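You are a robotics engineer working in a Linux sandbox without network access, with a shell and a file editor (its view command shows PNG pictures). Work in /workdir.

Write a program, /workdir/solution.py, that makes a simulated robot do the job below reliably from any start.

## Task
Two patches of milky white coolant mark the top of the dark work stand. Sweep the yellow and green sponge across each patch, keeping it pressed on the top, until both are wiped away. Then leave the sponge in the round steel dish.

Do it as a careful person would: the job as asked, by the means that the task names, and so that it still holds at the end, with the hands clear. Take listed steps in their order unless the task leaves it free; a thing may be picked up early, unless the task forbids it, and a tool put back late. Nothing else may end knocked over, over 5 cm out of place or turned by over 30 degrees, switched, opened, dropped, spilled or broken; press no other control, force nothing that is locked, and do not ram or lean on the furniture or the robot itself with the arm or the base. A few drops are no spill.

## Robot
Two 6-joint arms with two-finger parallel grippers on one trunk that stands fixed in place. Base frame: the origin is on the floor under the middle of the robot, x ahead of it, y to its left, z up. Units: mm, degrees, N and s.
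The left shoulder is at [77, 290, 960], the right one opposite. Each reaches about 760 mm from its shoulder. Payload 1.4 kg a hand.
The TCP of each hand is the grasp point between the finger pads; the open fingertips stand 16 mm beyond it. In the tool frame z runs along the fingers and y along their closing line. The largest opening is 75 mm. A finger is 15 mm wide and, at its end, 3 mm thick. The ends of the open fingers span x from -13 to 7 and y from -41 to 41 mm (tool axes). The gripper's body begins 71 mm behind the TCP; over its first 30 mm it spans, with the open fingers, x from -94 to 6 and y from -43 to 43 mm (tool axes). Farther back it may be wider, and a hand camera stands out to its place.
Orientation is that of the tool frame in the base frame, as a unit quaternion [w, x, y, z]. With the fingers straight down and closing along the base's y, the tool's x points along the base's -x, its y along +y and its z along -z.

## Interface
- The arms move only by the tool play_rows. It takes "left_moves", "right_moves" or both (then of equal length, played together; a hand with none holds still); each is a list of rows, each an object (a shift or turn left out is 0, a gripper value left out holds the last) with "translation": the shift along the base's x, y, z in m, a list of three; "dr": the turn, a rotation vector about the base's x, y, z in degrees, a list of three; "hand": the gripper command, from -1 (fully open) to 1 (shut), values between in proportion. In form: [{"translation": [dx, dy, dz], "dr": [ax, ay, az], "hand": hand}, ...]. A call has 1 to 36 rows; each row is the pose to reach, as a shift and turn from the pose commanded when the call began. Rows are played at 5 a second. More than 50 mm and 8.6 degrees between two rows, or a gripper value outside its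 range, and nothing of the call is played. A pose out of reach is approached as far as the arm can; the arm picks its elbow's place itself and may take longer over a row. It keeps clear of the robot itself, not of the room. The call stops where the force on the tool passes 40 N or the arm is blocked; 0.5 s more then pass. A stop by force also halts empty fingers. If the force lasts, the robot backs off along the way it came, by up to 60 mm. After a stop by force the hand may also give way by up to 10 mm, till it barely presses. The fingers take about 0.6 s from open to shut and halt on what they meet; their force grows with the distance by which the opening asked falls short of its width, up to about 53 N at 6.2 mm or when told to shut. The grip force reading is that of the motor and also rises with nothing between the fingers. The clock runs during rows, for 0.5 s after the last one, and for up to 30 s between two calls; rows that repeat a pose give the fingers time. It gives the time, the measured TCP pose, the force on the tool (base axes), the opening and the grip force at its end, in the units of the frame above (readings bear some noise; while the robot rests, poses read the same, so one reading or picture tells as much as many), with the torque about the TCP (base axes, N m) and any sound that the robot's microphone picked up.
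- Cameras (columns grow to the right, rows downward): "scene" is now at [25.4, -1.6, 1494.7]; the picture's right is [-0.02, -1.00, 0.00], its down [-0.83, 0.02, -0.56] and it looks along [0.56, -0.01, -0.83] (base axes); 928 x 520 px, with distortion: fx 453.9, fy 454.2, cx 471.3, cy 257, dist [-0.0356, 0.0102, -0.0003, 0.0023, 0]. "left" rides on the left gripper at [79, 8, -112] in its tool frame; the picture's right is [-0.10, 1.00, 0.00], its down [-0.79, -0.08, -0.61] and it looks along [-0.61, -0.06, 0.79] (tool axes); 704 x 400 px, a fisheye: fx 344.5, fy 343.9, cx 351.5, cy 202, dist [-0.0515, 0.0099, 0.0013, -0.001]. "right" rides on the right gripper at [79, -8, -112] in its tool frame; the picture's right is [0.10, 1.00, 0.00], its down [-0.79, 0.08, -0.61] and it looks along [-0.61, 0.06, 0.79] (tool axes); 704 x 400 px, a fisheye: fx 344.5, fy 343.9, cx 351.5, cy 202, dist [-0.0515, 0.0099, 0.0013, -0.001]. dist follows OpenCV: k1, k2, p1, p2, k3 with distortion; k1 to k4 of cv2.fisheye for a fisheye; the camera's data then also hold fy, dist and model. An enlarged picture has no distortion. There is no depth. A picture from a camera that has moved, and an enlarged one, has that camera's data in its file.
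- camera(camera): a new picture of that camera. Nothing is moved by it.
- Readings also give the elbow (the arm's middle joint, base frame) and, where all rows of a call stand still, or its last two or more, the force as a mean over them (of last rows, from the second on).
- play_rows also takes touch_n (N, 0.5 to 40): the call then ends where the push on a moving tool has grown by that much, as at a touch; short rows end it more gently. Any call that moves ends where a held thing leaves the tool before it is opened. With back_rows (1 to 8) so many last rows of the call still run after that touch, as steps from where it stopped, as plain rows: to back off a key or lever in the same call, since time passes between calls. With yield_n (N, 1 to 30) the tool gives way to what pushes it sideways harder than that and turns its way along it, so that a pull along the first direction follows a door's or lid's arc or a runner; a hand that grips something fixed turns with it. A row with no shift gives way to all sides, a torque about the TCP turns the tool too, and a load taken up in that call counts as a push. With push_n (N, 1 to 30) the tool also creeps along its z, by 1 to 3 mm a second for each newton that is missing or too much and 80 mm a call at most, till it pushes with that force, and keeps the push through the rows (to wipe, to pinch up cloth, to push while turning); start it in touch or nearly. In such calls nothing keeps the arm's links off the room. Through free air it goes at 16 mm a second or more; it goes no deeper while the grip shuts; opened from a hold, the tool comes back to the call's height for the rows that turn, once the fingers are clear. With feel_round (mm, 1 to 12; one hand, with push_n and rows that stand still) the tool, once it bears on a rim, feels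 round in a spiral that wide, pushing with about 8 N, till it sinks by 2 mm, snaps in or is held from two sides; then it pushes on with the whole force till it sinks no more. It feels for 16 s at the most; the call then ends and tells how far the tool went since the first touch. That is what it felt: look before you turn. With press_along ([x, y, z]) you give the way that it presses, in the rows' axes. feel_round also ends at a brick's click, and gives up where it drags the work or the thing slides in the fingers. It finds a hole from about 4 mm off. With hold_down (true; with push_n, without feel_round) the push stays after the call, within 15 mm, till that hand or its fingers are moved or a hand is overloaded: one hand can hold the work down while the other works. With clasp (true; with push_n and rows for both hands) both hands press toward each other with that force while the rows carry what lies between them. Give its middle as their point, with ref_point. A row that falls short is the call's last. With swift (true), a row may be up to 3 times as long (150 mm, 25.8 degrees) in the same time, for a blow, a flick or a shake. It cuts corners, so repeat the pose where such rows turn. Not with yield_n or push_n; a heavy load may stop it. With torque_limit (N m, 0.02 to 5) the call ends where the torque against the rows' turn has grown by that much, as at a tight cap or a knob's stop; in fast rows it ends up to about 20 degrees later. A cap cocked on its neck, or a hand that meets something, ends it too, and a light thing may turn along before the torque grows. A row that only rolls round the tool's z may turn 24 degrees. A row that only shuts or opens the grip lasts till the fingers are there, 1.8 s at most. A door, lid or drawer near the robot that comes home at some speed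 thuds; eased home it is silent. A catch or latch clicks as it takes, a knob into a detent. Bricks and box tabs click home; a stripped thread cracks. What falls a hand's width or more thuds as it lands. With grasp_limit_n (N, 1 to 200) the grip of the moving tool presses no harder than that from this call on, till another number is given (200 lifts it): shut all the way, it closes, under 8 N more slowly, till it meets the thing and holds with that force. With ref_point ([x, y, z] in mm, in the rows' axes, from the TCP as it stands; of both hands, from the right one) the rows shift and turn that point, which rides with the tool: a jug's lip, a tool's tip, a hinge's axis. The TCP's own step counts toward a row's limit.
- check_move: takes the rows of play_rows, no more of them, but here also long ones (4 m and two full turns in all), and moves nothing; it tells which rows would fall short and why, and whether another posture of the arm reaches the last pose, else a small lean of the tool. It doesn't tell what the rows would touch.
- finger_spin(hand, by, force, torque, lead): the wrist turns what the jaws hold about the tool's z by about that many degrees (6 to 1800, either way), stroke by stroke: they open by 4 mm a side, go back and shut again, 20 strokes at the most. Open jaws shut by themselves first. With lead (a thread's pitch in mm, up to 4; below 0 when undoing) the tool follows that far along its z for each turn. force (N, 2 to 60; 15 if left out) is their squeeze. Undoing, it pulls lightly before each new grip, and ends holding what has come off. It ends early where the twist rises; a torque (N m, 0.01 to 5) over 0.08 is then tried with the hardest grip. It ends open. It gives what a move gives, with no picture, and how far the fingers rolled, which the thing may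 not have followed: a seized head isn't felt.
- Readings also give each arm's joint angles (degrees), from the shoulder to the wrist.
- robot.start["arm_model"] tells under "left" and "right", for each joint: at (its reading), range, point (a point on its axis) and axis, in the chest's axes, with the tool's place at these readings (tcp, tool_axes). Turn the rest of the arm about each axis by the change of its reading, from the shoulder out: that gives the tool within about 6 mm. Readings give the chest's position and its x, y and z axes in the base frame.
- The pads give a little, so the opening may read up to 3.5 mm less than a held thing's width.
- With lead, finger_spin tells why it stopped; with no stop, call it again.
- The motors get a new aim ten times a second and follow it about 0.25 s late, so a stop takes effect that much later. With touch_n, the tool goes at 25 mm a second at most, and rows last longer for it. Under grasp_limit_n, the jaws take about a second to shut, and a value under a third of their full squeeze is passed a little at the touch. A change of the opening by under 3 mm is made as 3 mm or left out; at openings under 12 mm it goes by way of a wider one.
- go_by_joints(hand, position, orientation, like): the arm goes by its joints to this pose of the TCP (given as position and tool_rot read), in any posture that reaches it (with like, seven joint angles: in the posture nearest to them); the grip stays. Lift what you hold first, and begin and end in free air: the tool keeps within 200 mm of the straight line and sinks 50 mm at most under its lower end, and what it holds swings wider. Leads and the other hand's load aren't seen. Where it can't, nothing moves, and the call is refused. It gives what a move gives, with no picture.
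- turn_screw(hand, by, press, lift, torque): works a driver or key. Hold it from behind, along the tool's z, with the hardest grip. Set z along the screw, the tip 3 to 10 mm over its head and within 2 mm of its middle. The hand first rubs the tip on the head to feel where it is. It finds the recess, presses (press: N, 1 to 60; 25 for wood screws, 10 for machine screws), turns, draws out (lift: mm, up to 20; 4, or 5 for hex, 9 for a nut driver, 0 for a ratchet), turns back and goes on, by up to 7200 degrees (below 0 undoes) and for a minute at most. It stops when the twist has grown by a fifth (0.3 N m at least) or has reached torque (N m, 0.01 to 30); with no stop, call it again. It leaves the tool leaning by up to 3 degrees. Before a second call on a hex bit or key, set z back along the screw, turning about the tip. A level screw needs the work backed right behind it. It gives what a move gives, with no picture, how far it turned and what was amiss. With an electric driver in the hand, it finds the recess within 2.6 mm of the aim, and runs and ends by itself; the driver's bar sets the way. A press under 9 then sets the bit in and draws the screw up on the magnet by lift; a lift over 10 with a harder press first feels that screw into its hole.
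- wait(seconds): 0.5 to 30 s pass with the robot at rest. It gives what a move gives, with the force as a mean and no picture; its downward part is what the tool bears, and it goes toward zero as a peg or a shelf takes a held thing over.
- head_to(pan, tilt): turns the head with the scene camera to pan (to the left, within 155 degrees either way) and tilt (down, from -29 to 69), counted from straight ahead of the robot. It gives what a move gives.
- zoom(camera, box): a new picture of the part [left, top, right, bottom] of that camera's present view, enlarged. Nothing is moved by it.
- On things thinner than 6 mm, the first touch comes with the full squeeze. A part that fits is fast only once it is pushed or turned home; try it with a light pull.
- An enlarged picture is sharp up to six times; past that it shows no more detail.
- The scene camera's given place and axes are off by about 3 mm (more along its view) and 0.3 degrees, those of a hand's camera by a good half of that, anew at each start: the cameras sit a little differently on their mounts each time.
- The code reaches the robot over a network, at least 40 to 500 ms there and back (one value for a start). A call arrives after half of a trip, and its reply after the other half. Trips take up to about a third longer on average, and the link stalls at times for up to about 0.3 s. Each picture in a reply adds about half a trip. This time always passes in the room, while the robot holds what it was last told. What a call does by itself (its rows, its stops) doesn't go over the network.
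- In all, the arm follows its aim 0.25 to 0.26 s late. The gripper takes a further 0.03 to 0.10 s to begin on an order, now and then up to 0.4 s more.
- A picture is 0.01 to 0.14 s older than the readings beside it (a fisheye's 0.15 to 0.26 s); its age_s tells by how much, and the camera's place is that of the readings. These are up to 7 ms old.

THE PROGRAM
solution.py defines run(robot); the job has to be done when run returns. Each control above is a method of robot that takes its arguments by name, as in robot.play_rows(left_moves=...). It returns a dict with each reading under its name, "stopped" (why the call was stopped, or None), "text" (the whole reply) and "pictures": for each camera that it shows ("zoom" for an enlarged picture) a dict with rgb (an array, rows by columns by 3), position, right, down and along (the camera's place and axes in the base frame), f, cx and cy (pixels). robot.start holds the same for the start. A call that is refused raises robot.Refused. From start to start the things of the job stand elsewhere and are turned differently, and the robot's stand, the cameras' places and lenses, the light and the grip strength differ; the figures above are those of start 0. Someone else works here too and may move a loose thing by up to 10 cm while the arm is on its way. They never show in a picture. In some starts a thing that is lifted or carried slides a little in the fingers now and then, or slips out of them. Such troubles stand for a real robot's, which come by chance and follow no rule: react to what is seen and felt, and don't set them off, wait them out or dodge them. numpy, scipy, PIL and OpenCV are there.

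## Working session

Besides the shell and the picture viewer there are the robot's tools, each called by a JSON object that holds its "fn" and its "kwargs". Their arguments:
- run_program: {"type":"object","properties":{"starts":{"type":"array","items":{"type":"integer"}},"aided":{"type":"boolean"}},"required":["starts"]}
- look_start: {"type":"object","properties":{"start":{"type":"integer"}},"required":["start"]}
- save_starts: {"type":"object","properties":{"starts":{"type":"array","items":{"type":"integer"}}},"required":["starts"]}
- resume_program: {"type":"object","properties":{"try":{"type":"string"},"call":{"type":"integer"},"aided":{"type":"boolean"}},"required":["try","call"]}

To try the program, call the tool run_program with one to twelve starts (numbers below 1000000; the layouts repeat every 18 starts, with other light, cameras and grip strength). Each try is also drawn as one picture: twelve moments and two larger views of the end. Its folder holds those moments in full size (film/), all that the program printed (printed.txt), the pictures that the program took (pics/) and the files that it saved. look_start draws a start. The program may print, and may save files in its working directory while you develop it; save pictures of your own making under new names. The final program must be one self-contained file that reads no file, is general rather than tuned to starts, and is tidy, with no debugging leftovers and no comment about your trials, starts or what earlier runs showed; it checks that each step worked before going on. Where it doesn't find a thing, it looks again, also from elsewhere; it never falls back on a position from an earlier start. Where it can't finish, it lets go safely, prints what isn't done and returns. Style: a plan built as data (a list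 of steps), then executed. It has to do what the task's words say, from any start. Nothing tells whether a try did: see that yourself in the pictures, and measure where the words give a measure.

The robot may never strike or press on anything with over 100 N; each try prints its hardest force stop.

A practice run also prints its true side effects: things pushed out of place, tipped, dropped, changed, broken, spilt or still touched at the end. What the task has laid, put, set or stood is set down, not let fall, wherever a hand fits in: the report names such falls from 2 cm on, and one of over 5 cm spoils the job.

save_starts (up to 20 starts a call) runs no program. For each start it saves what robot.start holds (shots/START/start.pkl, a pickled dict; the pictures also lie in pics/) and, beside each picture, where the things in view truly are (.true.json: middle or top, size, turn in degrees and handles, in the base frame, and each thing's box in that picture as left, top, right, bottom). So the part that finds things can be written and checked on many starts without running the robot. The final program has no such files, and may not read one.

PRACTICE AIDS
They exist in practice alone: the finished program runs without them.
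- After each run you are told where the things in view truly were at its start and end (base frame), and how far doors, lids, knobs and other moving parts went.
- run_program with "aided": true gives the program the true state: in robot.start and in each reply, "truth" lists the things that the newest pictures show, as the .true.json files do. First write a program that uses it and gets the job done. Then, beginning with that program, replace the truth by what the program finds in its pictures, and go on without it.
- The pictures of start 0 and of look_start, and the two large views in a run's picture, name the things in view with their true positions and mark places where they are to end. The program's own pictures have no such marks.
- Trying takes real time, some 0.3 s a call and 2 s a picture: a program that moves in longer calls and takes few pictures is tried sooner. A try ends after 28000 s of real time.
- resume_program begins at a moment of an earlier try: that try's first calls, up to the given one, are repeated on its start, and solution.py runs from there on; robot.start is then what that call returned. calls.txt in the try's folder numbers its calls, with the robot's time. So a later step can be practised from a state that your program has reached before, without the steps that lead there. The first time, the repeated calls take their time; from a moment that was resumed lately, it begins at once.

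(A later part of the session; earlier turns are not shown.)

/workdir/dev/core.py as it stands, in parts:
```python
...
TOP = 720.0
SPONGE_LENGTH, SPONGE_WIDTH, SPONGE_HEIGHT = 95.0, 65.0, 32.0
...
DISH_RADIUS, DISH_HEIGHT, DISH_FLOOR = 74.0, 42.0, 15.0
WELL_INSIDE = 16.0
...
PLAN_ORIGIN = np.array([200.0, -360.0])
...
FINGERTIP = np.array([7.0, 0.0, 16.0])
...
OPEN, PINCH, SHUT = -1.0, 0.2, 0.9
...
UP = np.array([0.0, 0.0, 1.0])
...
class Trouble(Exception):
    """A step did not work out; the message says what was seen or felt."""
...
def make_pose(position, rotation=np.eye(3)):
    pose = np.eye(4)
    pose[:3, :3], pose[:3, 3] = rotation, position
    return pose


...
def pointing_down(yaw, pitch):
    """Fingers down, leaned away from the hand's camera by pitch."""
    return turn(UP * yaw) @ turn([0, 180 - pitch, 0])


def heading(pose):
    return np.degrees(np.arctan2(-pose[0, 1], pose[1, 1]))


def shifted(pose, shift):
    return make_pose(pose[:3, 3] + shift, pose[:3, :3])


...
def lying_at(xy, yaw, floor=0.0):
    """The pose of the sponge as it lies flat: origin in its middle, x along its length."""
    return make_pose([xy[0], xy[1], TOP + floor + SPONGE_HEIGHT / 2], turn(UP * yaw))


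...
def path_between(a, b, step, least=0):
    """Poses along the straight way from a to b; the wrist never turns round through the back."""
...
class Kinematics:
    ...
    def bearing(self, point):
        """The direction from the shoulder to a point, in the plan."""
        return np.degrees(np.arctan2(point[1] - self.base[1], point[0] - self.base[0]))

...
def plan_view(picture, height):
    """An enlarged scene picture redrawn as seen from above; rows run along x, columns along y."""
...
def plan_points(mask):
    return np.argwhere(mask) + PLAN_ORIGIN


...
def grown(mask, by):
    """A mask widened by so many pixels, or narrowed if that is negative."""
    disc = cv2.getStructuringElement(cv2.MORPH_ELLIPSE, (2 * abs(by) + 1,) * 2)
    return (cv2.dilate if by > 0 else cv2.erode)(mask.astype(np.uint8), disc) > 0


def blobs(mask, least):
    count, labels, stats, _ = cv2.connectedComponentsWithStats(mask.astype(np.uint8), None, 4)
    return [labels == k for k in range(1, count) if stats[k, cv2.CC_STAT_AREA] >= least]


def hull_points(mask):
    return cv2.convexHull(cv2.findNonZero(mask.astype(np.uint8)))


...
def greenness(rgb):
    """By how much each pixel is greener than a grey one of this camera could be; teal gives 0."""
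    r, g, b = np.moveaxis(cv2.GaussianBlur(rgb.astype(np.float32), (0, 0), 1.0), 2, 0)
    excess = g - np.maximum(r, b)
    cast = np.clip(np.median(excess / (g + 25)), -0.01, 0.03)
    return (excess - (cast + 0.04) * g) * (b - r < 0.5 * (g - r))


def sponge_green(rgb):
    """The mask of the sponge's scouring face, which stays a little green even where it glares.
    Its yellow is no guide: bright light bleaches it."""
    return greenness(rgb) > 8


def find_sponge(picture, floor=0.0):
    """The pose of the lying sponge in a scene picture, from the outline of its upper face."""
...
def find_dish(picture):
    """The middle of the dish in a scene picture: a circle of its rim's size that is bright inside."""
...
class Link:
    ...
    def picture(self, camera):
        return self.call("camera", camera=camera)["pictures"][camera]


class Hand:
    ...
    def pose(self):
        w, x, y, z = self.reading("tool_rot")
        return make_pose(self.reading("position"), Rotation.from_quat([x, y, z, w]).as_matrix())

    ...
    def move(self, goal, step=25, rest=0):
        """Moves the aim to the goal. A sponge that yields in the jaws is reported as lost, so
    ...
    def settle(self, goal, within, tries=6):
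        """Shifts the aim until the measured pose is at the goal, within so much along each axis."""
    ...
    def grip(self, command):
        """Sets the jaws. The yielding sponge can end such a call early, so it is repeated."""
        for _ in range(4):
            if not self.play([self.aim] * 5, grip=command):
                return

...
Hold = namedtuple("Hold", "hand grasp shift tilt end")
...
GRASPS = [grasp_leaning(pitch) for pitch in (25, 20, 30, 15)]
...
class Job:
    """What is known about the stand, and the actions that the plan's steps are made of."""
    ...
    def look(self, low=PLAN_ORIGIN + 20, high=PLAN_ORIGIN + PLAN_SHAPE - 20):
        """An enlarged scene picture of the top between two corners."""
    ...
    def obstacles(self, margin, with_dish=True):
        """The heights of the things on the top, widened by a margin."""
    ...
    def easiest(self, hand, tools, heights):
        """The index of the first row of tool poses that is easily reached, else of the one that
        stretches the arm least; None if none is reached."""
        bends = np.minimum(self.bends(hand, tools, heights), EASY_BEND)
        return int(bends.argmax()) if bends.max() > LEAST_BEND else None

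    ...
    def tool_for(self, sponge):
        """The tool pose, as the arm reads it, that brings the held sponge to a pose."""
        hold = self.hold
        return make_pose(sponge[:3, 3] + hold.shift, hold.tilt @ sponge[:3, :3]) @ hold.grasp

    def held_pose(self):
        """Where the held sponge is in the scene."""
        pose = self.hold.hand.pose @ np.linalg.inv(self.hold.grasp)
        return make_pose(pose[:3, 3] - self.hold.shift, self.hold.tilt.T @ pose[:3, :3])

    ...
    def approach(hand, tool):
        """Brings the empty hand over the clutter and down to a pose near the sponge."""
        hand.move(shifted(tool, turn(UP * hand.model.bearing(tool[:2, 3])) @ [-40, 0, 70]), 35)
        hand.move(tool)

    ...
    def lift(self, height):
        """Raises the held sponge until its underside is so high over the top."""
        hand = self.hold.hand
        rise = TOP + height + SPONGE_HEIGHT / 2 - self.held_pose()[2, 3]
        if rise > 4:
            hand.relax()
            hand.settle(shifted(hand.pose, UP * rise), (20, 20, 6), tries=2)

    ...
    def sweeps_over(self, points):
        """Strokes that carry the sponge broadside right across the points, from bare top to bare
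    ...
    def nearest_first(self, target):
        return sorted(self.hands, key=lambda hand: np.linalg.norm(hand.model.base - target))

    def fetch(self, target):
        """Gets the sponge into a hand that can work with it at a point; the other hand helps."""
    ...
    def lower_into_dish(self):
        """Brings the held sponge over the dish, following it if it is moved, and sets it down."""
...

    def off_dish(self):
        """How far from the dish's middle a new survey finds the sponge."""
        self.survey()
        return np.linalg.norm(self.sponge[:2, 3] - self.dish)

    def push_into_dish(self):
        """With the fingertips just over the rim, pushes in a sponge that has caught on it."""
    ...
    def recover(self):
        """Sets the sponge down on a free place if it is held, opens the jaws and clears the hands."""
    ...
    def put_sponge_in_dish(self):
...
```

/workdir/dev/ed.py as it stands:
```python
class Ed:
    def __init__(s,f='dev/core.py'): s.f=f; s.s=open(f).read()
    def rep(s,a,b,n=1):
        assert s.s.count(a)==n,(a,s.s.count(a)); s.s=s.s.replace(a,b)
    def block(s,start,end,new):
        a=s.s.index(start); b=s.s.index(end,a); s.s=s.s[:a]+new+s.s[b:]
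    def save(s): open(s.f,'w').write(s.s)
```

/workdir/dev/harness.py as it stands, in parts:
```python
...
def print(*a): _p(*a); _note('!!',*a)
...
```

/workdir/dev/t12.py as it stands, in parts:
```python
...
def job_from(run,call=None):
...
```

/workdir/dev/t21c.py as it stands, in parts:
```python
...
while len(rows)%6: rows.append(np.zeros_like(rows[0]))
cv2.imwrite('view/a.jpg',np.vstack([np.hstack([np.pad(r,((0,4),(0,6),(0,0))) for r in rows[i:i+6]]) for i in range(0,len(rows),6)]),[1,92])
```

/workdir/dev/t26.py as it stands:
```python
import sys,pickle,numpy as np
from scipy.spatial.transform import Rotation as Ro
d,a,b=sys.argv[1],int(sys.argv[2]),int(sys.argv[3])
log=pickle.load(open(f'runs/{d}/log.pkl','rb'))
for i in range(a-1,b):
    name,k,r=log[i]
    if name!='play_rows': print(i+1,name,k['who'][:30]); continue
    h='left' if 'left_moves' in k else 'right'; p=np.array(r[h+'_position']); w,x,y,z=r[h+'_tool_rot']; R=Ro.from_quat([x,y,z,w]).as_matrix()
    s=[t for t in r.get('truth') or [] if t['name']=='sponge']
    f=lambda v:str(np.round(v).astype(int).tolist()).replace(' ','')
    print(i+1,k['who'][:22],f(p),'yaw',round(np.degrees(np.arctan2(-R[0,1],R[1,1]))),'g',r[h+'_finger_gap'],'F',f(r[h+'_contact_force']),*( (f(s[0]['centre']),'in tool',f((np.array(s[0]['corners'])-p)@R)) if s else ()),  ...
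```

```bash
cd /workdir && cat > dev/t27.py <<'EOF'
# let_go: sponge motion between opening and the end of the withdrawal
import sys,pickle,glob,numpy as np
def sp(r):
    for t in r.get('truth') or []:
        if t['name']=='sponge': return np.array(t['centre'])
for d in sorted(sum([glob.glob('runs/'+a) for a in sys.argv[1:]],[])):
    log=pickle.load(open(d+'/log.pkl','rb')); seg=[]
    for i,(name,k,r) in enumerate(log+[('x',{'who':''},{})]):
        if 'let_go' in k['who']: seg.append((i+1,k['who'],r))
        elif seg:
            P=[sp(x[2]) for x in seg if sp(x[2]) is not None]
            print(d[5:],seg[0][0],seg[0][1][-22:],'calls',len(seg),'grips',sum(x[1].startswith('grip') for x in seg),'moved',(P[-1]-P[0]).tolist() if P else None,'max',np.abs(np.array(P)-P[0]).max(0).tolist() if P else None); seg=[]
EOF
python3 dev/t27.py '021_*'; python3 dev/t26.py 021_start35 106 126 | cut -c1-75
```

```text
021_start35 106 t_down<lower_into_dish calls 21 grips 3 moved [0.0, 0.0, 0.0] max [0.0, 0.0, 0.0]
021_start43 165 grip<let_go<set_down calls 18 grips 3 moved [0.0, 0.0, 0.0] max [0.0, 0.0, 0.0]
021_start43 230 t_down<lower_into_dish calls 15 grips 3 moved [0.0, 0.0, 0.0] max [0.0, 0.0, 0.0]
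021_start44 126 grip<let_go<set_down calls 19 grips 3 moved [0.0, 0.0, 0.0] max [0.0, 0.0, 0.0]
021_start44 190 t_down<lower_into_dish calls 17 grips 3 moved [0.0, 0.0, 0.0] max [0.0, 0.0, 0.0]
106 grip<let_go<set_down<l [367,130,767] yaw 70 g 74.9 F [0,0,0] [372,121,7
107 camera let_go<set_down<lower_into_dis
108 creep<let_go<set_down< [367,129,759] yaw 70 g 74.9 F [1,1,2] [372,121,7
109 creep<let_go<set_down< [368,128,758] yaw 70 g 74.9 F [-2,-2,2] [372,121
110 creep<let_go<set_down< [368,128,758] yaw 70 g 74.9 F [-2,-1,2] [372,121
111 creep<let_go<set_down< [368,128,759] yaw 70 g 74.9 F [-3,-2,0] [372,121
112 creep<let_go<set_down< [367,125,759] yaw 70 g 74.9 F [1,2,-2] [372,121,
113 creep<let_go<set_down< [369,127,765] yaw 70 g 74.9 F [-2,-3,-1] [372,12
114 creep<let_go<set_down< [368,126,765] yaw 70 g 74.9 F [-1,-2,-1] [372,12
115 creep<let_go<set_down< [367,126,766] yaw 70 g 74.9 F [0,-1,-2] [372,121
116 creep<let_go<set_down< [369,127,770] yaw 70 g 74.9 F [-1,-1,-2] [372,12
117 creep<let_go<set_down< [368,127,772] yaw 70 g 74.9 F [-1,-1,-2] [372,12
118 creep<let_go<set_down< [368,126,774] yaw 70 g 74.9 F [0,1,-3] [372,121,
119 creep<let_go<set_down< [369,127,779] yaw 70 g 74.9 F [-4,-5,-1] [372,12
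120 creep<let_go<set_down< [368,127,783] yaw 70 g 74.9 F [1,1,-3] [372,121,
121 creep<let_go<set_down< [368,127,786] yaw 70 g 74.9 F [0,0,-2] [372,121,
122 creep<let_go<set_down< [369,127,791] yaw 70 g 74.9 F [0,0,-2] [372,121,
123 creep<let_go<set_down< [368,128,794] yaw 70 g 74.9 F [1,0,-3] [372,121,
124 let_go<set_down<lower_ [369,127,814] yaw 70 g 74.9 F [0,0,-4] [372,121,
125 grip<let_go<set_down<l [369,128,815] yaw 70 g 30.1 F [0,-1,-3] [372,121
126 grip<let_go<set_down<l [369,128,816] yaw 70 g 74.9 F [1,2,-2] [372,121,
```

```bash
cd /workdir && cat > dev/fault.py <<'EOF'

# ---- fault injection (development only)
_carry=Job.carry; _F={'n':0}
def _drop(self,where,height):
    hand=self.hold.hand
    self.lift(height)
    hand.move(shifted(self.tool_for(shifted(where,UP*height)),UP*(hand.aim[2,3]-hand.pose[2,3])),20)
    hand.grip(OPEN); hand.move(shifted(hand.aim,UP*12)); hand.grip(PINCH)
    raise Trouble('INJECTED drop')
def _c(self,place,least_height=25):
    seed=int(abs(self.link.robot.start['left_position'][0])*10)
    if least_height==25 and _F['n']==0 and seed%2:
        _F['n']=1; here=self.held_pose()
        _drop(self,lying_at((here[:2,3]+place[:2,3])/2,heading(here)),30)
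    if least_height>25 and _F['n']<2:
        _F['n']=2; D=(35,50,65,85)[seed//2%4]; way=(self.held_pose()-place)[:2,3]; way/=np.linalg.norm(way)
        print('drop at',D)
        _drop(self,shifted(place,np.r_[way*D,0]),60)
    return _carry(self,place,least_height)
Job.carry=_c
EOF
cat dev/core.py dev/harness.py dev/fault.py > solution.py
```

```text
(no output)
```

{"fn": "run_program", "kwargs": {"starts": [22,23,24,25,34,35], "aided": true}}

```text
start 22: the program ran to its end; ended at 309 s after 211 calls; force stops 0; side effects: none; picture: runs/022_start22/film.png
truly, at the start (base frame, mm): sponge middle [618.0, -48.0, 736.0]; steel parts dish middle [438.0, 152.0, 741.0], turned -11.0 degrees; stepped steel shaft middle [650.0, -228.0, 762.0], turned 120.0 degrees; hex key middle [715.0, -140.0, 722.0], turned -80.0 degrees; dark work stand middle [575.0, 0.0, 360.0], turned -90.0 degrees; cast angle bracket middle [671.0, 51.0, 742.0], turned -108.0 degrees; stepped steel shaft middle [765.0, -60.0, 762.0], turned -60.0 degrees; round aluminium billet middle [755.0, 20.0, 740.0], turned -30.0 degrees
truly, at the end (base frame, mm): sponge middle [452.0, 86.0, 778.0]; steel parts dish middle [438.0, 152.0, 741.0], turned -11.0 degrees; low pedestal fan rotor middle [236.0, 621.0, 900.0], turned to 0.0 degrees (shut 0.0, open 360.0)
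truly, parts that move: low pedestal fan rotor turns from 0 (shut) to 360 (open) degrees: 0 at the start, 0 to 0 on the way, 0 at the end
drop at 65
Trying to leave the sponge in the dish: INJECTED drop.
Trying to leave the sponge in the dish: the sponge lies out of reach.
Trying to leave the sponge in the dish: the sponge lies out of reach.
Trying to leave the sponge in the dish: the sponge lies out of reach.
Trying to leave the sponge in the dish: the sponge lies out of reach.
Trying to leave the sponge in the dish: the sponge lies out of reach.
Trying to leave the sponge in the dish: the sponge lies out of reach.
Trying to leave the sponge in the dish: the sponge lies out of reach.
Not done: leave the sponge in the dish.

start 23: the program ran to its end; ended at 285 s after 153 calls; force stops 0; side effects: none; picture: runs/022_start23/film.png
truly, at the start (base frame, mm): sponge middle [475.0, -3.0, 736.0]; steel parts dish middle [322.0, 158.0, 741.0], turned 67.0 degrees; stepped steel shaft middle [550.0, -228.0, 762.0], turned 120.0 degrees; cast angle bracket middle [569.0, 151.0, 742.0], turned -69.0 degrees; cast angle bracket middle [571.0, 51.0, 742.0], turned -108.0 degrees; hex key middle [615.0, -140.0, 722.0], turned -80.0 degrees; turned pulley middle [655.0, 110.0, 733.0], turned 0.0 degrees; stepped steel shaft middle [665.0, -225.0, 762.0], turned -90.0 degrees; round aluminium billet middle [655.0, 20.0, 740.0], turned -30.0 degrees; round aluminium billet middle [660.0, 200.0, 740.0], turned 30.0 degrees; dark work stand middle [475.0, 0.0, 360.0], turned -90.0 degrees; stepped steel shaft middle [665.0, -60.0, 762.0], turned -60.0 degrees
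truly, at the end (base frame, mm): sponge middle [371.0, 62.0, 759.0]; steel parts dish middle [322.0, 158.0, 741.0], turned 67.0 degrees; low pedestal fan rotor middle [136.0, 621.0, 900.0], turned to 0.0 degrees (shut 0.0, open 360.0); stepped steel shaft middle [550.0, -228.0, 762.0], turned 120.0 degrees; cast angle bracket middle [569.0, 151.0, 742.0], turned -69.0 degrees
truly, parts that move: low pedestal fan rotor turns from 0 (shut) to 360 (open) degrees: 0 at the start, 0 to 0 on the way, 0 at the end
drop at 85
Trying to leave the sponge in the dish: INJECTED drop.
Trying to leave the sponge in the dish: the sponge does not lie as it was seen.
Trying to leave the sponge in the dish: the sponge does not lie as it was seen.
Trying to leave the sponge in the dish: the sponge does not lie as it was seen.
Trying to leave the sponge in the dish: the sponge does not lie as it was seen.
Trying to leave the sponge in the dish: the sponge does not lie as it was seen.
Trying to leave the sponge in the dish: the sponge does not lie as it was seen.
Trying to leave the sponge in the dish: the sponge does not lie as it was seen.
Not done: leave the sponge in the dish.

start 24: the program ran to its end; ended at 500 s after 357 calls; force stops 0; side effects: none; picture: runs/022_start24/film.png
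truly, at the start (base frame, mm): sponge middle [515.0, -31.0, 736.0]; steel parts dish middle [414.0, 200.0, 741.0], turned -166.0 degrees; stepped steel shaft middle [550.0, -178.0, 762.0], turned 120.0 degrees; hex key middle [615.0, -90.0, 722.0], turned -80.0 degrees; stepped steel shaft middle [665.0, -175.0, 762.0], turned -90.0 degrees; cast angle bracket middle [571.0, 101.0, 742.0], turned -108.0 degrees; cast angle bracket middle [569.0, 201.0, 742.0], turned -69.0 degrees; stepped steel shaft middle [665.0, -10.0, 762.0], turned -60.0 degrees; round aluminium billet middle [655.0, 70.0, 740.0], turned -30.0 degrees; turned pulley middle [655.0, 160.0, 733.0], turned 0.0 degrees; dark work stand middle [475.0, 50.0, 360.0], turned -90.0 degrees
truly, at the end (base frame, mm): sponge middle [394.0, 177.0, 765.0]; steel parts dish middle [414.0, 200.0, 741.0], turned -166.0 degrees; stepped steel shaft middle [550.0, -178.0, 762.0], turned 120.0 degrees; low pedestal fan rotor middle [136.0, 671.0, 900.0], turned to 0.0 degrees (shut 0.0, open 360.0); cast angle bracket middle [569.0, 201.0, 742.0], turned -69.0 degrees
truly, parts that move: low pedestal fan rotor turns from 0 (shut) to 360 (open) degrees: 0 at the start, 0 to 0 on the way, 0 at the end
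Trying to wipe the right patch: INJECTED drop.
drop at 65
Trying to leave the sponge in the dish: INJECTED drop.
Trying to leave the sponge in the dish: the sponge was not found from any view.
Trying to leave the sponge in the dish: the sponge was not found from any view.
Trying to leave the sponge in the dish: the sponge was not found from any view.
Trying to leave the sponge in the dish: the sponge was not found from any view.
Trying to leave the sponge in the dish: the sponge was not found from any view.
Trying to leave the sponge in the dish: the sponge was not found from any view.
Trying to leave the sponge in the dish: the sponge was not found from any view.
Not done: leave the sponge in the dish.

start 25: the program ran to its end; ended at 322 s after 253 calls; force stops 0; side effects: none; picture: runs/022_start25/film.png
truly, at the start (base frame, mm): sponge middle [558.0, -28.0, 736.0]; steel parts dish middle [426.0, 194.0, 741.0], turned 176.0 degrees; stepped steel shaft middle [600.0, -178.0, 762.0], turned 120.0 degrees; hex key middle [665.0, -90.0, 722.0], turned -80.0 degrees; dark work stand middle [525.0, 50.0, 360.0], turned -90.0 degrees; cast angle bracket middle [621.0, 101.0, 742.0], turned -108.0 degrees; cast angle bracket middle [619.0, 201.0, 742.0], turned -69.0 degrees; stepped steel shaft middle [715.0, -10.0, 762.0], turned -60.0 degrees; round aluminium billet middle [705.0, 70.0, 740.0], turned -30.0 degrees
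truly, at the end (base frame, mm): sponge middle [425.0, 182.0, 750.0]; steel parts dish middle [426.0, 194.0, 741.0], turned 175.0 degrees; low pedestal fan rotor middle [186.0, 671.0, 900.0], turned to 0.0 degrees (shut 0.0, open 360.0); stepped steel shaft middle [600.0, -178.0, 762.0], turned 120.0 degrees
truly, parts that move: low pedestal fan rotor turns from 0 (shut) to 360 (open) degrees: 0 at the start, 0 to 0 on the way, 0 at the end
Trying to wipe the right patch: INJECTED drop.
drop at 35
Trying to leave the sponge in the dish: INJECTED drop.
Done: both patches are wiped away and the sponge lies in the dish.

start 34: the program ran to its end; ended at 290 s after 211 calls; force stops 0; side effects: crew sponge was dropped, not set down; picture: runs/022_start34/film.png
truly, at the start (base frame, mm): sponge middle [566.0, -104.0, 736.0]; steel parts dish middle [400.0, 102.0, 741.0], turned 170.0 degrees; cast angle bracket middle [619.0, 101.0, 742.0], turned -69.0 degrees; cast angle bracket middle [621.0, 1.0, 742.0], turned -108.0 degrees; dark work stand middle [525.0, -50.0, 360.0], turned -90.0 degrees; turned pulley middle [705.0, 60.0, 733.0], turned 0.0 degrees; stepped steel shaft middle [600.0, -278.0, 762.0], turned 120.0 degrees; round aluminium billet middle [705.0, -30.0, 740.0], turned -30.0 degrees
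truly, at the end (base frame, mm): sponge middle [419.0, 20.0, 750.0]; steel parts dish middle [424.0, 28.0, 741.0], turned 169.0 degrees; low pedestal fan rotor middle [186.0, 571.0, 900.0], turned to 0.0 degrees (shut 0.0, open 360.0); stepped steel shaft middle [600.0, -278.0, 762.0], turned 120.0 degrees
truly, parts that move: low pedestal fan rotor turns from 0 (shut) to 360 (open) degrees: 0 at the start, 0 to 0 on the way, 0 at the end
drop at 85
Trying to leave the sponge in the dish: INJECTED drop.
Done: both patches are wiped away and the sponge lies in the dish.

start 35: the program ran to its end; ended at 273 s after 191 calls; force stops 0; side effects: none; picture: runs/022_start35/film.png
truly, at the start (base frame, mm): sponge middle [472.0, -42.0, 736.0]; steel parts dish middle [368.0, 124.0, 741.0], turned 173.0 degrees; stepped steel shaft middle [550.0, -278.0, 762.0], turned 120.0 degrees; cast angle bracket middle [569.0, 101.0, 742.0], turned -69.0 degrees; cast angle bracket middle [571.0, 1.0, 742.0], turned -108.0 degrees; hex key middle [615.0, -190.0, 722.0], turned -80.0 degrees; round aluminium billet middle [660.0, 150.0, 740.0], turned 30.0 degrees; turned pulley middle [655.0, 60.0, 733.0], turned 0.0 degrees; stepped steel shaft middle [665.0, -275.0, 762.0], turned -90.0 degrees; round aluminium billet middle [655.0, -30.0, 740.0], turned -30.0 degrees; stepped steel shaft middle [665.0, -110.0, 762.0], turned -60.0 degrees; dark work stand middle [475.0, -50.0, 360.0], turned -90.0 degrees
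truly, at the end (base frame, mm): sponge middle [373.0, 124.0, 750.0]; steel parts dish middle [368.0, 124.0, 741.0], turned 173.0 degrees; low pedestal fan rotor middle [136.0, 571.0, 900.0], turned to 0.0 degrees (shut 0.0, open 360.0); stepped steel shaft middle [550.0, -278.0, 762.0], turned 120.0 degrees
truly, parts that move: low pedestal fan rotor turns from 0 (shut) to 360 (open) degrees: 0 at the start, 0 to 0 on the way, 0 at the end
drop at 85
Trying to leave the sponge in the dish: INJECTED drop.
Done: both patches are wiped away and the sponge lies in the dish.
```

```bash
cd /workdir && cat > dev/t28.py <<'EOF'
import sys,pickle,cv2,numpy as np
sys.path.insert(0,'dev')
from core import *
tiles=[]
for d in sys.argv[1:]:
    log=pickle.load(open(f'runs/{d}/log.pkl','rb'))
    zs=[(i+1,l) for i,l in enumerate(log) if l[0]=='zoom' and 'off_dish' in l[1]['who']]
    for i,l in (zs[0],zs[-1]):
        p=l[2]['pictures']['zoom']; T={t['name']:t for t in l[2]['truth']}
        c=np.array(T['steel parts dish']['centre'][:2])-PLAN_ORIGIN; c=c.astype(int)
        v=np.pad(plan_view(p,42),((150,150),(150,150),(0,0)))[c[0]:c[0]+300,c[1]:c[1]+300].astype(np.uint8)[...,::-1].copy()
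        cv2.putText(v,f'{d} {i}',(2,12),0,0.45,(0,0,255),1); tiles.append(v)
        s=find_sponge(p); print(d,i,'true',T.get('sponge',{}).get('centre'),T.get('sponge',{}).get('corners'),'found',None if s is None else (s[:2,3].round(),round(heading(s))),find_dish(p))
while len(tiles)%4: tiles.append(np.zeros_like(tiles[0]))
cv2.imwrite('view/a.jpg',np.vstack([np.hstack(tiles[i:i+4]) for i in range(0,len(tiles),4)]))
EOF
python3 dev/t28.py 022_start22 022_start23 022_start24 022_start35; grep -n "push_into" runs/022_start2[24]/trace.txt | cut -c1-150 | head -24
```

```text
022_start22 198 true [452.0, 86.0, 778.0] [[506.0, 88.0, 791.0], [430.0, 135.0, 791.0], [398.0, 83.0, 765.0], [474.0, 36.0, 765.0]] found (array([476.,  92.]), -32) [436. 155.]
022_start22 210 true [452.0, 86.0, 778.0] [[506.0, 88.0, 791.0], [430.0, 135.0, 791.0], [398.0, 83.0, 765.0], [474.0, 36.0, 765.0]] found (array([476.,  92.]), -32) [436. 155.]
022_start23 105 true [370.0, 64.0, 760.0] [[405.0, 26.0, 743.0], [393.0, 113.0, 774.0], [334.0, 103.0, 778.0], [346.0, 16.0, 747.0]] found (array([386.,  66.]), 78) [324. 166.]
022_start23 147 true [371.0, 62.0, 759.0] [[407.0, 23.0, 743.0], [394.0, 111.0, 772.0], [335.0, 101.0, 776.0], [348.0, 13.0, 747.0]] found (array([387.,  65.]), 80) [324. 166.]
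022_start24 232 true [418.0, 134.0, 778.0] [[467.0, 156.0, 791.0], [379.0, 171.0, 791.0], [369.0, 112.0, 765.0], [457.0, 96.0, 765.0]] found (array([449., 146.]), -10) [420. 206.]
022_start24 355 true [394.0, 177.0, 765.0] [[448.0, 185.0, 758.0], [369.0, 226.0, 766.0], [340.0, 168.0, 773.0], [419.0, 127.0, 764.0]] found None [422. 206.]
022_start35 107 true [432.0, 45.0, 736.0] [[486.0, 53.0, 749.0], [445.0, 97.0, 723.0], [379.0, 37.0, 723.0], [420.0, -8.0, 749.0]] found (array([433.,  42.]), 42) [368. 122.]
022_start35 191 true [373.0, 124.0, 750.0] [[426.0, 131.0, 737.0], [387.0, 176.0, 737.0], [319.0, 117.0, 737.0], [359.0, 72.0, 737.0]] found (array([380., 123.]), 41) [369. 121.]
runs/022_start24/trace.txt:296:234 approach<push_into_dish t369.6 l n10 [449.1, 101.3, 898.2] F[-4.0, 2.3, -0.5] g74.7/0.1 q[26, 38, 0, 70, 61, 92, 12
runs/022_start24/trace.txt:297:235 approach<push_into_dish t371.2 l n4 [482.5, 82.4, 827.9] F[-9.1, 4.4, 0.2] g74.7/0.0 q[26, 52, 0, 62, 55, 92, 12] 
runs/022_start24/trace.txt:298:236 grip<push_into_dish t373.7 l n5 [483.7, 81.6, 827.9] F[-4.6, 2.2, 0.6] g3.3/0.0 q[26, 52, 0, 62, 55, 92, 12] 
runs/022_start24/trace.txt:299:237 settle<push_into_dish t375.4 l n4 [487.0, 79.1, 794.8] F[-3.8, 3.2, 1.9] g3.3/0.0 q[27, 55, 0, 64, 49, 92, 12] 
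runs/022_start24/trace.txt:300:238 settle<push_into_dish t376.7 l n2 [473.7, 96.1, 779.2] F[9.7, -5.4, -1.4] g3.3/0.0 q[26, 54, 0, 71, 46, 92, 11] 
runs/022_start24/trace.txt:301:239 settle<push_into_dish t377.9 l n2 [474.5, 96.9, 789.6] F[3.9, -1.6, -1.5] g3.3/0.0 q[25, 51, 0, 73, 45, 92, 11] 
runs/022_start24/trace.txt:302:240 settle<push_into_dish t379.1 l n2 [468.9, 112.6, 791.5] F[8.1, -4.2, -1.2] g3.3/0.2 q[24, 48, 0, 77, 43, 92, 9] 
runs/022_start24/trace.txt:303:241 settle<push_into_dish t380.4 l n2 [462.0, 129.2, 792.7] F[5.3, -2.5, -1.4] g3.3/0.0 q[22, 46, 0, 82, 41, 91, 7] 
runs/022_start24/trace.txt:304:242 settle<push_into_dish t381.6 l n2 [452.8, 145.7, 790.8] F[5.8, -1.6, -0.9] g3.3/0.0 q[21, 43, 0, 88, 38, 90, 6] 
runs/022_start24/trace.txt:305:243 settle<push_into_dish t382.9 l n2 [445.6, 160.7, 790.6] F[7.3, -3.0, -1.4] g3.3/0.1 q[19, 40, 0, 92, 36, 90, 5] 
runs/022_start24/trace.txt:306:244 push_into_dish t384.8 l n5 [450.9, 151.1, 832.1] F[-1.4, 1.4, -0.9] g3.3/0.1 q[20, 39, 0, 85, 46, 90, 5] 
runs/022_start24/trace.txt:307:245 grip<push_into_dish t387.0 l n5 [451.0, 151.0, 832.3] F[1.4, 0.4, -1.8] g75.1/0.1 q[20, 38, 0, 85, 46, 90, 5] 
```

View /workdir/view/a.jpg

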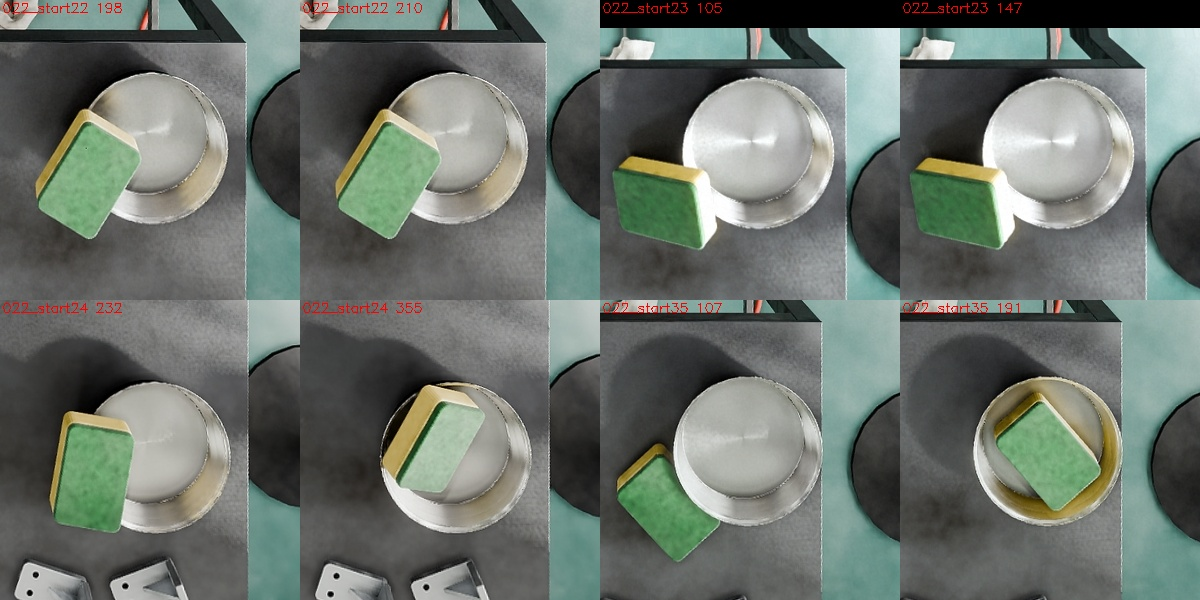

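```bash
cd /workdir && cat > /tmp/e3.py <<'EOF'
import sys; sys.path.insert(0,'dev')
from ed import Ed
e=Ed()
e.block('def find_sponge(picture','def find_dish','''def find_sponge(picture, floor=0.0):
    """The pose of the lying sponge in a scene picture, from the outline of its upper face.
    That may look smaller than it is, where the sponge leans on something."""
    green = sponge_green(plan_view(picture, floor + SPONGE_HEIGHT - 2))
    for face in sorted(blobs(grown(grown(green, -2), 2), 2500), key=np.sum, reverse=True):
        (column, row), sides, angle = cv2.minAreaRect(hull_points(face))
        if -30 < max(sides) - SPONGE_LENGTH < 20 and -30 < min(sides) - SPONGE_WIDTH < 20:
            return lying_at(PLAN_ORIGIN + [row, column], (sides[0] > sides[1]) * 90 - angle, floor)
    return None


''')
e.block('    def push_into_dish(self):','    def recover(self):','''    def push_off_rim(self):
        """Passes the fingertips just over the dish's rim, so that a sponge caught on it slides
        down: into the dish if that is nearer, else onto the top."""
        sponge = find_sponge(self.look(), DISH_HEIGHT - 12)
        middle = (self.sponge if sponge is None else sponge)[:2, 3]
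        distance = np.linalg.norm(middle - self.dish)
        outward = (middle - self.dish) / distance
        inside = distance < DISH_RADIUS + 10
        radii = (distance + 72, 25) if inside else (distance - 72, DISH_RADIUS + 25)
        tips = [np.r_[self.dish + radius * outward, TOP + DISH_HEIGHT + 12] for radius in radii]
        for hand in self.nearest_first(self.dish):
            leans = [pointing_down(hand.model.bearing(self.dish), pitch) for pitch in (10, 25, 40)]
            tools = [[make_pose(tip - lean @ FINGERTIP, lean) for tip in tips] for lean in leans]
            best = self.easiest(hand, tools, self.obstacles(10))
            if best is not None:
                first, last = tools[best]
                self.approach(hand, shifted(first, UP * 35))
                hand.grip(SHUT)
                for tool in [first] + path_between(first, last, 15):
                    hand.settle(tool, (4, 4, 3))
                hand.move(shifted(hand.aim, UP * 50), 10)
                hand.grip(OPEN)
                return

''')
e.block('    def put_sponge_in_dish(self):','Step = namedtuple','''    def put_sponge_in_dish(self):
        if not self.hold and WELL_INSIDE < self.off_dish() < DISH_RADIUS + 70:
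            self.push_off_rim()
        if self.hold or self.off_dish() > DISH_RADIUS:
            self.fetch(self.dish)
            self.lower_into_dish()
        if self.off_dish() > WELL_INSIDE:
            raise Trouble("the sponge does not lie in the dish")


''')
e.save()
EOF
python3 /tmp/e3.py && cat dev/core.py dev/harness.py dev/fault.py > solution.py && python3 -c "
import sys; sys.path.insert(0,'dev')
import core, core_v3, pickle, numpy as np
Z=pickle.load(open('dev/zooms.pkl','rb'))
print(max(np.abs(core.find_sponge(p)-core_v3.find_sponge(p)).max() for p in Z.values()))
print(sorted(set(len(core.blobs(core.grown(core.grown(core.sponge_green(core.plan_view(p,30)),-2),2),300)) for p in Z.values())))
"
```

```text
0.0
[1, 2, 3, 4, 11]
```

{"fn": "run_program", "kwargs": {"starts": [22,23,24,36], "aided": true}}

```text
start 22: the program ran to its end; ended at 363 s after 232 calls; force stops 0; side effects: none; picture: runs/023_start22/film.png
truly, at the start (base frame, mm): sponge middle [618.0, -48.0, 736.0]; steel parts dish middle [438.0, 152.0, 741.0], turned -11.0 degrees; stepped steel shaft middle [650.0, -228.0, 762.0], turned 120.0 degrees; hex key middle [715.0, -140.0, 722.0], turned -80.0 degrees; dark work stand middle [575.0, 0.0, 360.0], turned -90.0 degrees; cast angle bracket middle [671.0, 51.0, 742.0], turned -108.0 degrees; stepped steel shaft middle [765.0, -60.0, 762.0], turned -60.0 degrees; round aluminium billet middle [755.0, 20.0, 740.0], turned -30.0 degrees
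truly, at the end (base frame, mm): sponge middle [433.0, 141.0, 750.0]; steel parts dish middle [438.0, 152.0, 741.0], turned -11.0 degrees; low pedestal fan rotor middle [236.0, 621.0, 900.0], turned to 0.0 degrees (shut 0.0, open 360.0)
truly, parts that move: low pedestal fan rotor turns from 0 (shut) to 360 (open) degrees: 0 at the start, 0 to 0 on the way, 0 at the end
drop at 65
Trying to leave the sponge in the dish: INJECTED drop.
Done: both patches are wiped away and the sponge lies in the dish.

start 23: the program ran to its end; ended at 287 s after 183 calls; force stops 0; side effects: none; picture: runs/023_start23/film.png
truly, at the start (base frame, mm): sponge middle [475.0, -3.0, 736.0]; steel parts dish middle [322.0, 158.0, 741.0], turned 67.0 degrees; stepped steel shaft middle [550.0, -228.0, 762.0], turned 120.0 degrees; cast angle bracket middle [569.0, 151.0, 742.0], turned -69.0 degrees; cast angle bracket middle [571.0, 51.0, 742.0], turned -108.0 degrees; hex key middle [615.0, -140.0, 722.0], turned -80.0 degrees; turned pulley middle [655.0, 110.0, 733.0], turned 0.0 degrees; stepped steel shaft middle [665.0, -225.0, 762.0], turned -90.0 degrees; round aluminium billet middle [655.0, 20.0, 740.0], turned -30.0 degrees; round aluminium billet middle [660.0, 200.0, 740.0], turned 30.0 degrees; dark work stand middle [475.0, 0.0, 360.0], turned -90.0 degrees; stepped steel shaft middle [665.0, -60.0, 762.0], turned -60.0 degrees
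truly, at the end (base frame, mm): sponge middle [320.0, 153.0, 750.0]; steel parts dish middle [322.0, 158.0, 741.0], turned 67.0 degrees; low pedestal fan rotor middle [136.0, 621.0, 900.0], turned to 0.0 degrees (shut 0.0, open 360.0); stepped steel shaft middle [550.0, -228.0, 762.0], turned 120.0 degrees; cast angle bracket middle [569.0, 151.0, 742.0], turned -69.0 degrees
truly, parts that move: low pedestal fan rotor turns from 0 (shut) to 360 (open) degrees: 0 at the start, 0 to 0 on the way, 0 at the end
drop at 85
Trying to leave the sponge in the dish: INJECTED drop.
Done: both patches are wiped away and the sponge lies in the dish.

start 24: the program ran to its end; ended at 410 s after 261 calls; force stops 0; side effects: none; picture: runs/023_start24/film.png
truly, at the start (base frame, mm): sponge middle [515.0, -31.0, 736.0]; steel parts dish middle [414.0, 200.0, 741.0], turned -166.0 degrees; stepped steel shaft middle [550.0, -178.0, 762.0], turned 120.0 degrees; hex key middle [615.0, -90.0, 722.0], turned -80.0 degrees; stepped steel shaft middle [665.0, -175.0, 762.0], turned -90.0 degrees; cast angle bracket middle [571.0, 101.0, 742.0], turned -108.0 degrees; cast angle bracket middle [569.0, 201.0, 742.0], turned -69.0 degrees; stepped steel shaft middle [665.0, -10.0, 762.0], turned -60.0 degrees; round aluminium billet middle [655.0, 70.0, 740.0], turned -30.0 degrees; turned pulley middle [655.0, 160.0, 733.0], turned 0.0 degrees; dark work stand middle [475.0, 50.0, 360.0], turned -90.0 degrees
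truly, at the end (base frame, mm): sponge middle [413.0, 190.0, 750.0]; steel parts dish middle [414.0, 200.0, 741.0], turned -166.0 degrees; stepped steel shaft middle [550.0, -178.0, 762.0], turned 120.0 degrees; low pedestal fan rotor middle [136.0, 671.0, 900.0], turned to 0.0 degrees (shut 0.0, open 360.0); cast angle bracket middle [569.0, 201.0, 742.0], turned -69.0 degrees
truly, parts that move: low pedestal fan rotor turns from 0 (shut) to 360 (open) degrees: 0 at the start, 0 to 0 on the way, 0 at the end
Trying to wipe the right patch: INJECTED drop.
drop at 65
Trying to leave the sponge in the dish: INJECTED drop.
Done: both patches are wiped away and the sponge lies in the dish.

start 36: the program ran to its end; ended at 326 s after 265 calls; force stops 0; side effects: none; picture: runs/023_start36/film.png
truly, at the start (base frame, mm): sponge middle [568.0, -64.0, 736.0]; steel parts dish middle [442.0, 139.0, 741.0], turned -174.0 degrees; stepped steel shaft middle [650.0, -228.0, 762.0], turned 120.0 degrees; cast angle bracket middle [669.0, 151.0, 742.0], turned -69.0 degrees; cast angle bracket middle [671.0, 51.0, 742.0], turned -108.0 degrees; hex key middle [715.0, -140.0, 722.0], turned -80.0 degrees; round aluminium billet middle [760.0, 200.0, 740.0], turned 30.0 degrees; dark work stand middle [575.0, 0.0, 360.0], turned -90.0 degrees; stepped steel shaft middle [765.0, -225.0, 762.0], turned -90.0 degrees; turned pulley middle [755.0, 110.0, 733.0], turned 0.0 degrees; stepped steel shaft middle [765.0, -60.0, 762.0], turned -60.0 degrees; round aluminium billet middle [755.0, 20.0, 740.0], turned -30.0 degrees
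truly, at the end (base frame, mm): sponge middle [444.0, 131.0, 750.0]; steel parts dish middle [442.0, 139.0, 741.0], turned -174.0 degrees; low pedestal fan rotor middle [236.0, 621.0, 900.0], turned to 0.0 degrees (shut 0.0, open 360.0)
truly, parts that move: low pedestal fan rotor turns from 0 (shut) to 360 (open) degrees: 0 at the start, 0 to 0 on the way, 0 at the end
Trying to wipe the right patch: INJECTED drop.
drop at 50
Trying to leave the sponge in the dish: INJECTED drop.
Done: both patches are wiped away and the sponge lies in the dish.
```

```bash
cd /workdir && python3 -c "
import sys; sys.path.insert(0,'dev')
from core import *
import pickle
Z=pickle.load(open('dev/zooms.pkl','rb')); mn=[]
for d,p in Z.items():
    B=sorted(blobs(grown(grown(sponge_green(plan_view(p,30)),-2),2),300),key=np.sum,reverse=True)
    r=cv2.minAreaRect(hull_points(B[0])); mn.append((B[0].sum(),round(B[0].sum()/r[1][0]/r[1][1],2)))
    if len(B)>1: print(d,[(int(b.sum()),plan_points(b).mean(0).round().tolist()) for b in B[:3]])
print(min(mn),min(m[1] for m in mn))
"; cat dev/t13.py | head -40
```

```text
runs/007_start17 [(49893, [821.0, -47.0]), (6498, [476.0, -42.0])]
runs/008_start17 [(50150, [822.0, -45.0]), (6487, [476.0, -42.0])]
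runs/011_start17 [(49976, [821.0, -47.0]), (6491, [476.0, -42.0])]
runs/016_start17 [(49872, [822.0, -46.0]), (6490, [476.0, -42.0])]
runs/016_start8 [(23427, [834.0, -94.0]), (6408, [513.0, 9.0]), (2512, [829.0, -339.0])]
runs/017_start19 [(6435, [574.0, -129.0]), (6022, [835.0, -232.0]), (2847, [836.0, -135.0])]
runs/017_start20 [(58204, [818.0, -17.0]), (6262, [510.0, -121.0]), (796, [790.0, -354.0])]
runs/017_start21 [(14594, [834.0, -205.0]), (6472, [543.0, -70.0]), (444, [827.0, -356.0])]
runs/018_start23 [(54535, [820.0, -16.0]), (6481, [479.0, 3.0]), (749, [798.0, -355.0])]
runs/018_start24 [(50254, [822.0, 8.0]), (6457, [522.0, -28.0]), (3708, [814.0, -339.0])]
runs/018_start25 [(19740, [834.0, -126.0]), (6465, [557.0, -31.0]), (2344, [830.0, -340.0])]
runs/018_start31 [(6639, [574.0, -107.0]), (404, [838.0, -337.0])]
runs/018_start32 [(6589, [568.0, -62.0]), (4031, [836.0, -299.0]), (586, [833.0, -354.0])]
runs/019_start33 [(49348, [824.0, -29.0]), (6626, [539.0, -95.0])]
runs/019_start34 [(6477, [571.0, -105.0]), (3382, [835.0, -326.0])]
runs/019_start35 [(54683, [819.0, -40.0]), (6314, [472.0, -44.0])]
runs/019_start37 [(27629, [832.0, -110.0]), (6314, [566.0, -132.0])]
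runs/019_start38 [(55647, [820.0, -15.0]), (6384, [512.0, -131.0])]
runs/019_start39 [(6568, [543.0, -65.0]), (3535, [835.0, -263.0]), (1731, [834.0, -319.0])]
runs/019_start41 [(28907, [820.0, -175.0]), (19469, [826.0, 185.0]), (6509, [480.0, -3.0])]
runs/019_start42 [(64477, [803.0, 75.0]), (43150, [363.0, -286.0]), (6226, [523.0, -27.0])]
runs/019_start44 [(6557, [514.0, 9.0]), (3307, [836.0, -278.0]), (403, [835.0, -347.0])]
(np.int64(6084), np.float64(0.98)) 0.54
import sys; sys.path.insert(0,'dev')
from t12 import *
import t11
for r in sys.argv[1:]:
    try: J=job_from(r); print(r,len(J.patches),' | '.join(t11.simulate(J)))
    except Exception as x: print(r,'EXC',repr(x))
```

```bash
cd /workdir && cat > /tmp/e4.py <<'EOF'
import sys; sys.path.insert(0,'dev')
from ed import Ed
e=Ed()
e.block('def find_sponge(picture','def find_dish','''def find_sponge(picture, floor=0.0):
    """The pose of the lying sponge in a scene picture, from the rectangle of its upper face.
    That may look smaller than it is, where the sponge leans on something."""
    green = greenness(plan_view(picture, floor + SPONGE_HEIGHT - 2))
    for least in (GREEN, 2 * GREEN):
        for face in blobs(grown(grown(green > least, -2), 2), 2500):
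            (column, row), sides, angle = cv2.minAreaRect(hull_points(face))
            excess = np.sort(sides) - [SPONGE_WIDTH, SPONGE_LENGTH]
            whole = face[1:-1, 1:-1].sum() == face.sum() > 0.78 * np.prod(sides)
            if whole and -30 < excess.min() and excess.max() < 16:
                yaw = (sides[0] > sides[1]) * 90 - angle
                return lying_at(PLAN_ORIGIN + [row, column], yaw, floor)
    return None


''')
e.rep('return greenness(rgb) > 8','return greenness(rgb) > GREEN')
e.rep('''TALLEST = 90
''','''TALLEST = 90

# The least greenness, in grey levels, of the sponge's scouring face.
GREEN = 8
''')
e.save()
EOF
python3 /tmp/e4.py && cat > dev/t29.py <<'EOF'
# find_sponge on every survey zoom against the truth
import sys; sys.path.insert(0,'dev')
from core import *
import pickle,glob,os
cache='dev/surveys.pkl'; Z=pickle.load(open(cache,'rb')) if os.path.exists(cache) else {}
for d in sorted(glob.glob('runs/01[6-9]_*')+glob.glob('runs/02[0-9]_*')):
    if d in Z: continue
    log=pickle.load(open(d+'/log.pkl','rb')); out=[]; last=None
    for i,l in enumerate(log):
        if l[0]=='zoom' and 'survey' in l[1]['who'] and l[2].get('truth'):
            T={t['name']:t['centre'] for t in l[2]['truth']}
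            if T.get('sponge')!=last: out.append((i+1,l[2]['pictures']['zoom'],T)); last=T.get('sponge')
    Z[d]=out
pickle.dump(Z,open(cache,'wb'))
n=0;E=[]
for d,out in Z.items():
    for i,p,T in out:
        if 'sponge' not in T: continue
        n+=1; c=np.array(T['sponge']); s=find_sponge(p,c[2]-736)
        if s is None: print(d,i,'None',c); continue
        e=np.linalg.norm(s[:2,3]-c[:2]); E.append(e)
        if e>10: print(d,i,round(e),c)
print(n,np.percentile(E,[50,90,100]).round(1))
EOF
python3 dev/t29.py
cat > dev/t30.py <<'EOF'
# sweeps with the dish moved about
import sys; sys.path.insert(0,'dev')
from t12 import *
for r in sys.argv[1:]:
    J=job_from(r); d0=J.dish.copy(); res=[]
    for hand in (J.hands[1],):
        J.hold=Hold(hand,GRASPS[0],np.zeros(3),np.eye(3),0); hand.link.now=dict(hand.link.now)
        for k in (1,):
            pts=J.unwiped[k]; c=pts.mean(0)
            for ang in range(30,151,30):
                row=[]
                for dist in (100,110,120,130,140):
                    J.dish=c+dist*np.array([np.cos(np.radians(ang)),np.sin(np.radians(ang))])
                    gap=np.linalg.norm(pts-J.dish,axis=1).min()-74
                    if np.linalg.norm(J.dish-d0)>105: row.append('  . '); continue
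                    try: J.sweeps_over(pts); row.append(f'{gap:3.0f}+')
                    except Trouble: row.append(f'{gap:3.0f}X')
                res.append(''.join(row))
    print(r,round(np.linalg.norm(d0-c)),' |'.join(res))
EOF
python3 dev/t30.py 019_start34 019_start35 019_start36 019_start40 019_start41 018_start25
```

```text
runs/016_start10 5 11 [618.  -3. 736.]
runs/016_start10 175 12 [472. 241. 750.]
runs/018_start30 182 None [460. 177. 750.]
runs/019_start33 5 11 [532. -87. 736.]
runs/019_start44 139 None [ 221. -323.  284.]
runs/019_start44 142 None [ 151. -116.   62.]
runs/022_start24 248 None [394. 177. 765.]
164 [ 4.8  8.2 11.6]
019_start34 161   .   .   .   .   .  | -8X  2X 11X 21X 31+ |-12X -2X  8X 18X 28+ | -9X  1X 11X 21X 31+ |  .   .   .   .   . 
019_start35 182   .   .   .   .   .  | -8X  2X 11X 21X 31+ |-12X -2X  8X 18X 28X |  .   .   .   .   .  |  .   .   .   .   . 
019_start36 148   .   .   .   .   .  | -8X  1X 11X 21X 31+ |-12X -2X  8X 18X 28X | -9X  1X 11X 21X 31X |  .   .   .   .   . 
019_start40 162   .   .   .   .   .  | -8X  2X 11X 21X 31+ |-12X -2X  8X 18X 28+ | -9X  1X 11X 21X 31X |  .   .   .   .   . 
019_start41 170   .   .   .   .   .  |  .   .   .   .   .  |-13X -3X  7X 17X 27X | -9X  1X 11X 21X 31+ |  .   .   .   .   . 
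018_start25 155   .   .   .   .   .  | -8X  2X 11X 21X 31+ |-12X -2X  8X 18X 28X | -9X  1X 11X 21X 31+ |  .   .   .   .   . 
```

```bash
cd /workdir && cat > dev/t31.py <<'EOF'
# when do things get moved by the other person?
import sys,pickle,glob,numpy as np
for d in sorted(sum([glob.glob('runs/'+a) for a in sys.argv[1:]],[])):
    log=pickle.load(open(d+'/log.pkl','rb')); last={}; pos={}
    for i,(name,k,r) in enumerate(log):
        prev=dict(pos)
        for h in('left','right'):
            if h+'_position' in r: pos[h]=np.array(r[h+'_position'])
        for t in r.get('truth') or []:
            if t['name']=='steel parts dish':
                c=np.array(t['centre'])
                if 'd' in last and np.linalg.norm(c-last['d'])>4:
                    print(d[5:],i+1,k['who'][:40],last['d'],'->',c,'hand dist before/after',[int(min(np.linalg.norm(p-last['d']) for p in q.values())) for q in(prev,pos)])
                last['d']=c
EOF
python3 dev/t31.py '01[6-9]_*' '02[1-3]_*'; python3 - <<'EOF'
import sys; sys.path.insert(0,'/workdir/dev')
from core import *
import core_v3,pickle
Z=pickle.load(open('/workdir/dev/surveys.pkl','rb'))
p=[x for x in Z['runs/018_start30'] if x[0]==182][0][1]
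print(core_v3.find_sponge(p) is not None,core_v3.find_sponge(p,15) is not None)
g=greenness(plan_view(p,45))
for least in (8,16):
  for f in blobs(grown(grown(g>least,-2),2),1500):
    r=cv2.minAreaRect(hull_points(f)); print(least,f.sum(),np.round(r[0]),np.round(r[1]),f.sum()/np.prod(r[1]))
EOF
```

```text
017_start21 141 recover [465. 186. 741.] -> [458. 193. 741.] hand dist before/after [123, 135]
018_start29 124 approach<pick_up [442. 103. 741.] -> [478. 119. 741.] hand dist before/after [186, 164]
022_start34 203 _drop<_c<lower_into_dish [400. 102. 741.] -> [418.  49. 741.] hand dist before/after [214, 129]
022_start34 204 grip<_drop<_c<lower_into_dish [418.  49. 741.] -> [424.  28. 741.] hand dist before/after [93, 92]
True True
8 4897 [541. 265.] [ 68. 100.] 0.7169977783032733
16 4739 [541. 265.] [67. 99.] 0.7166840938558909
```

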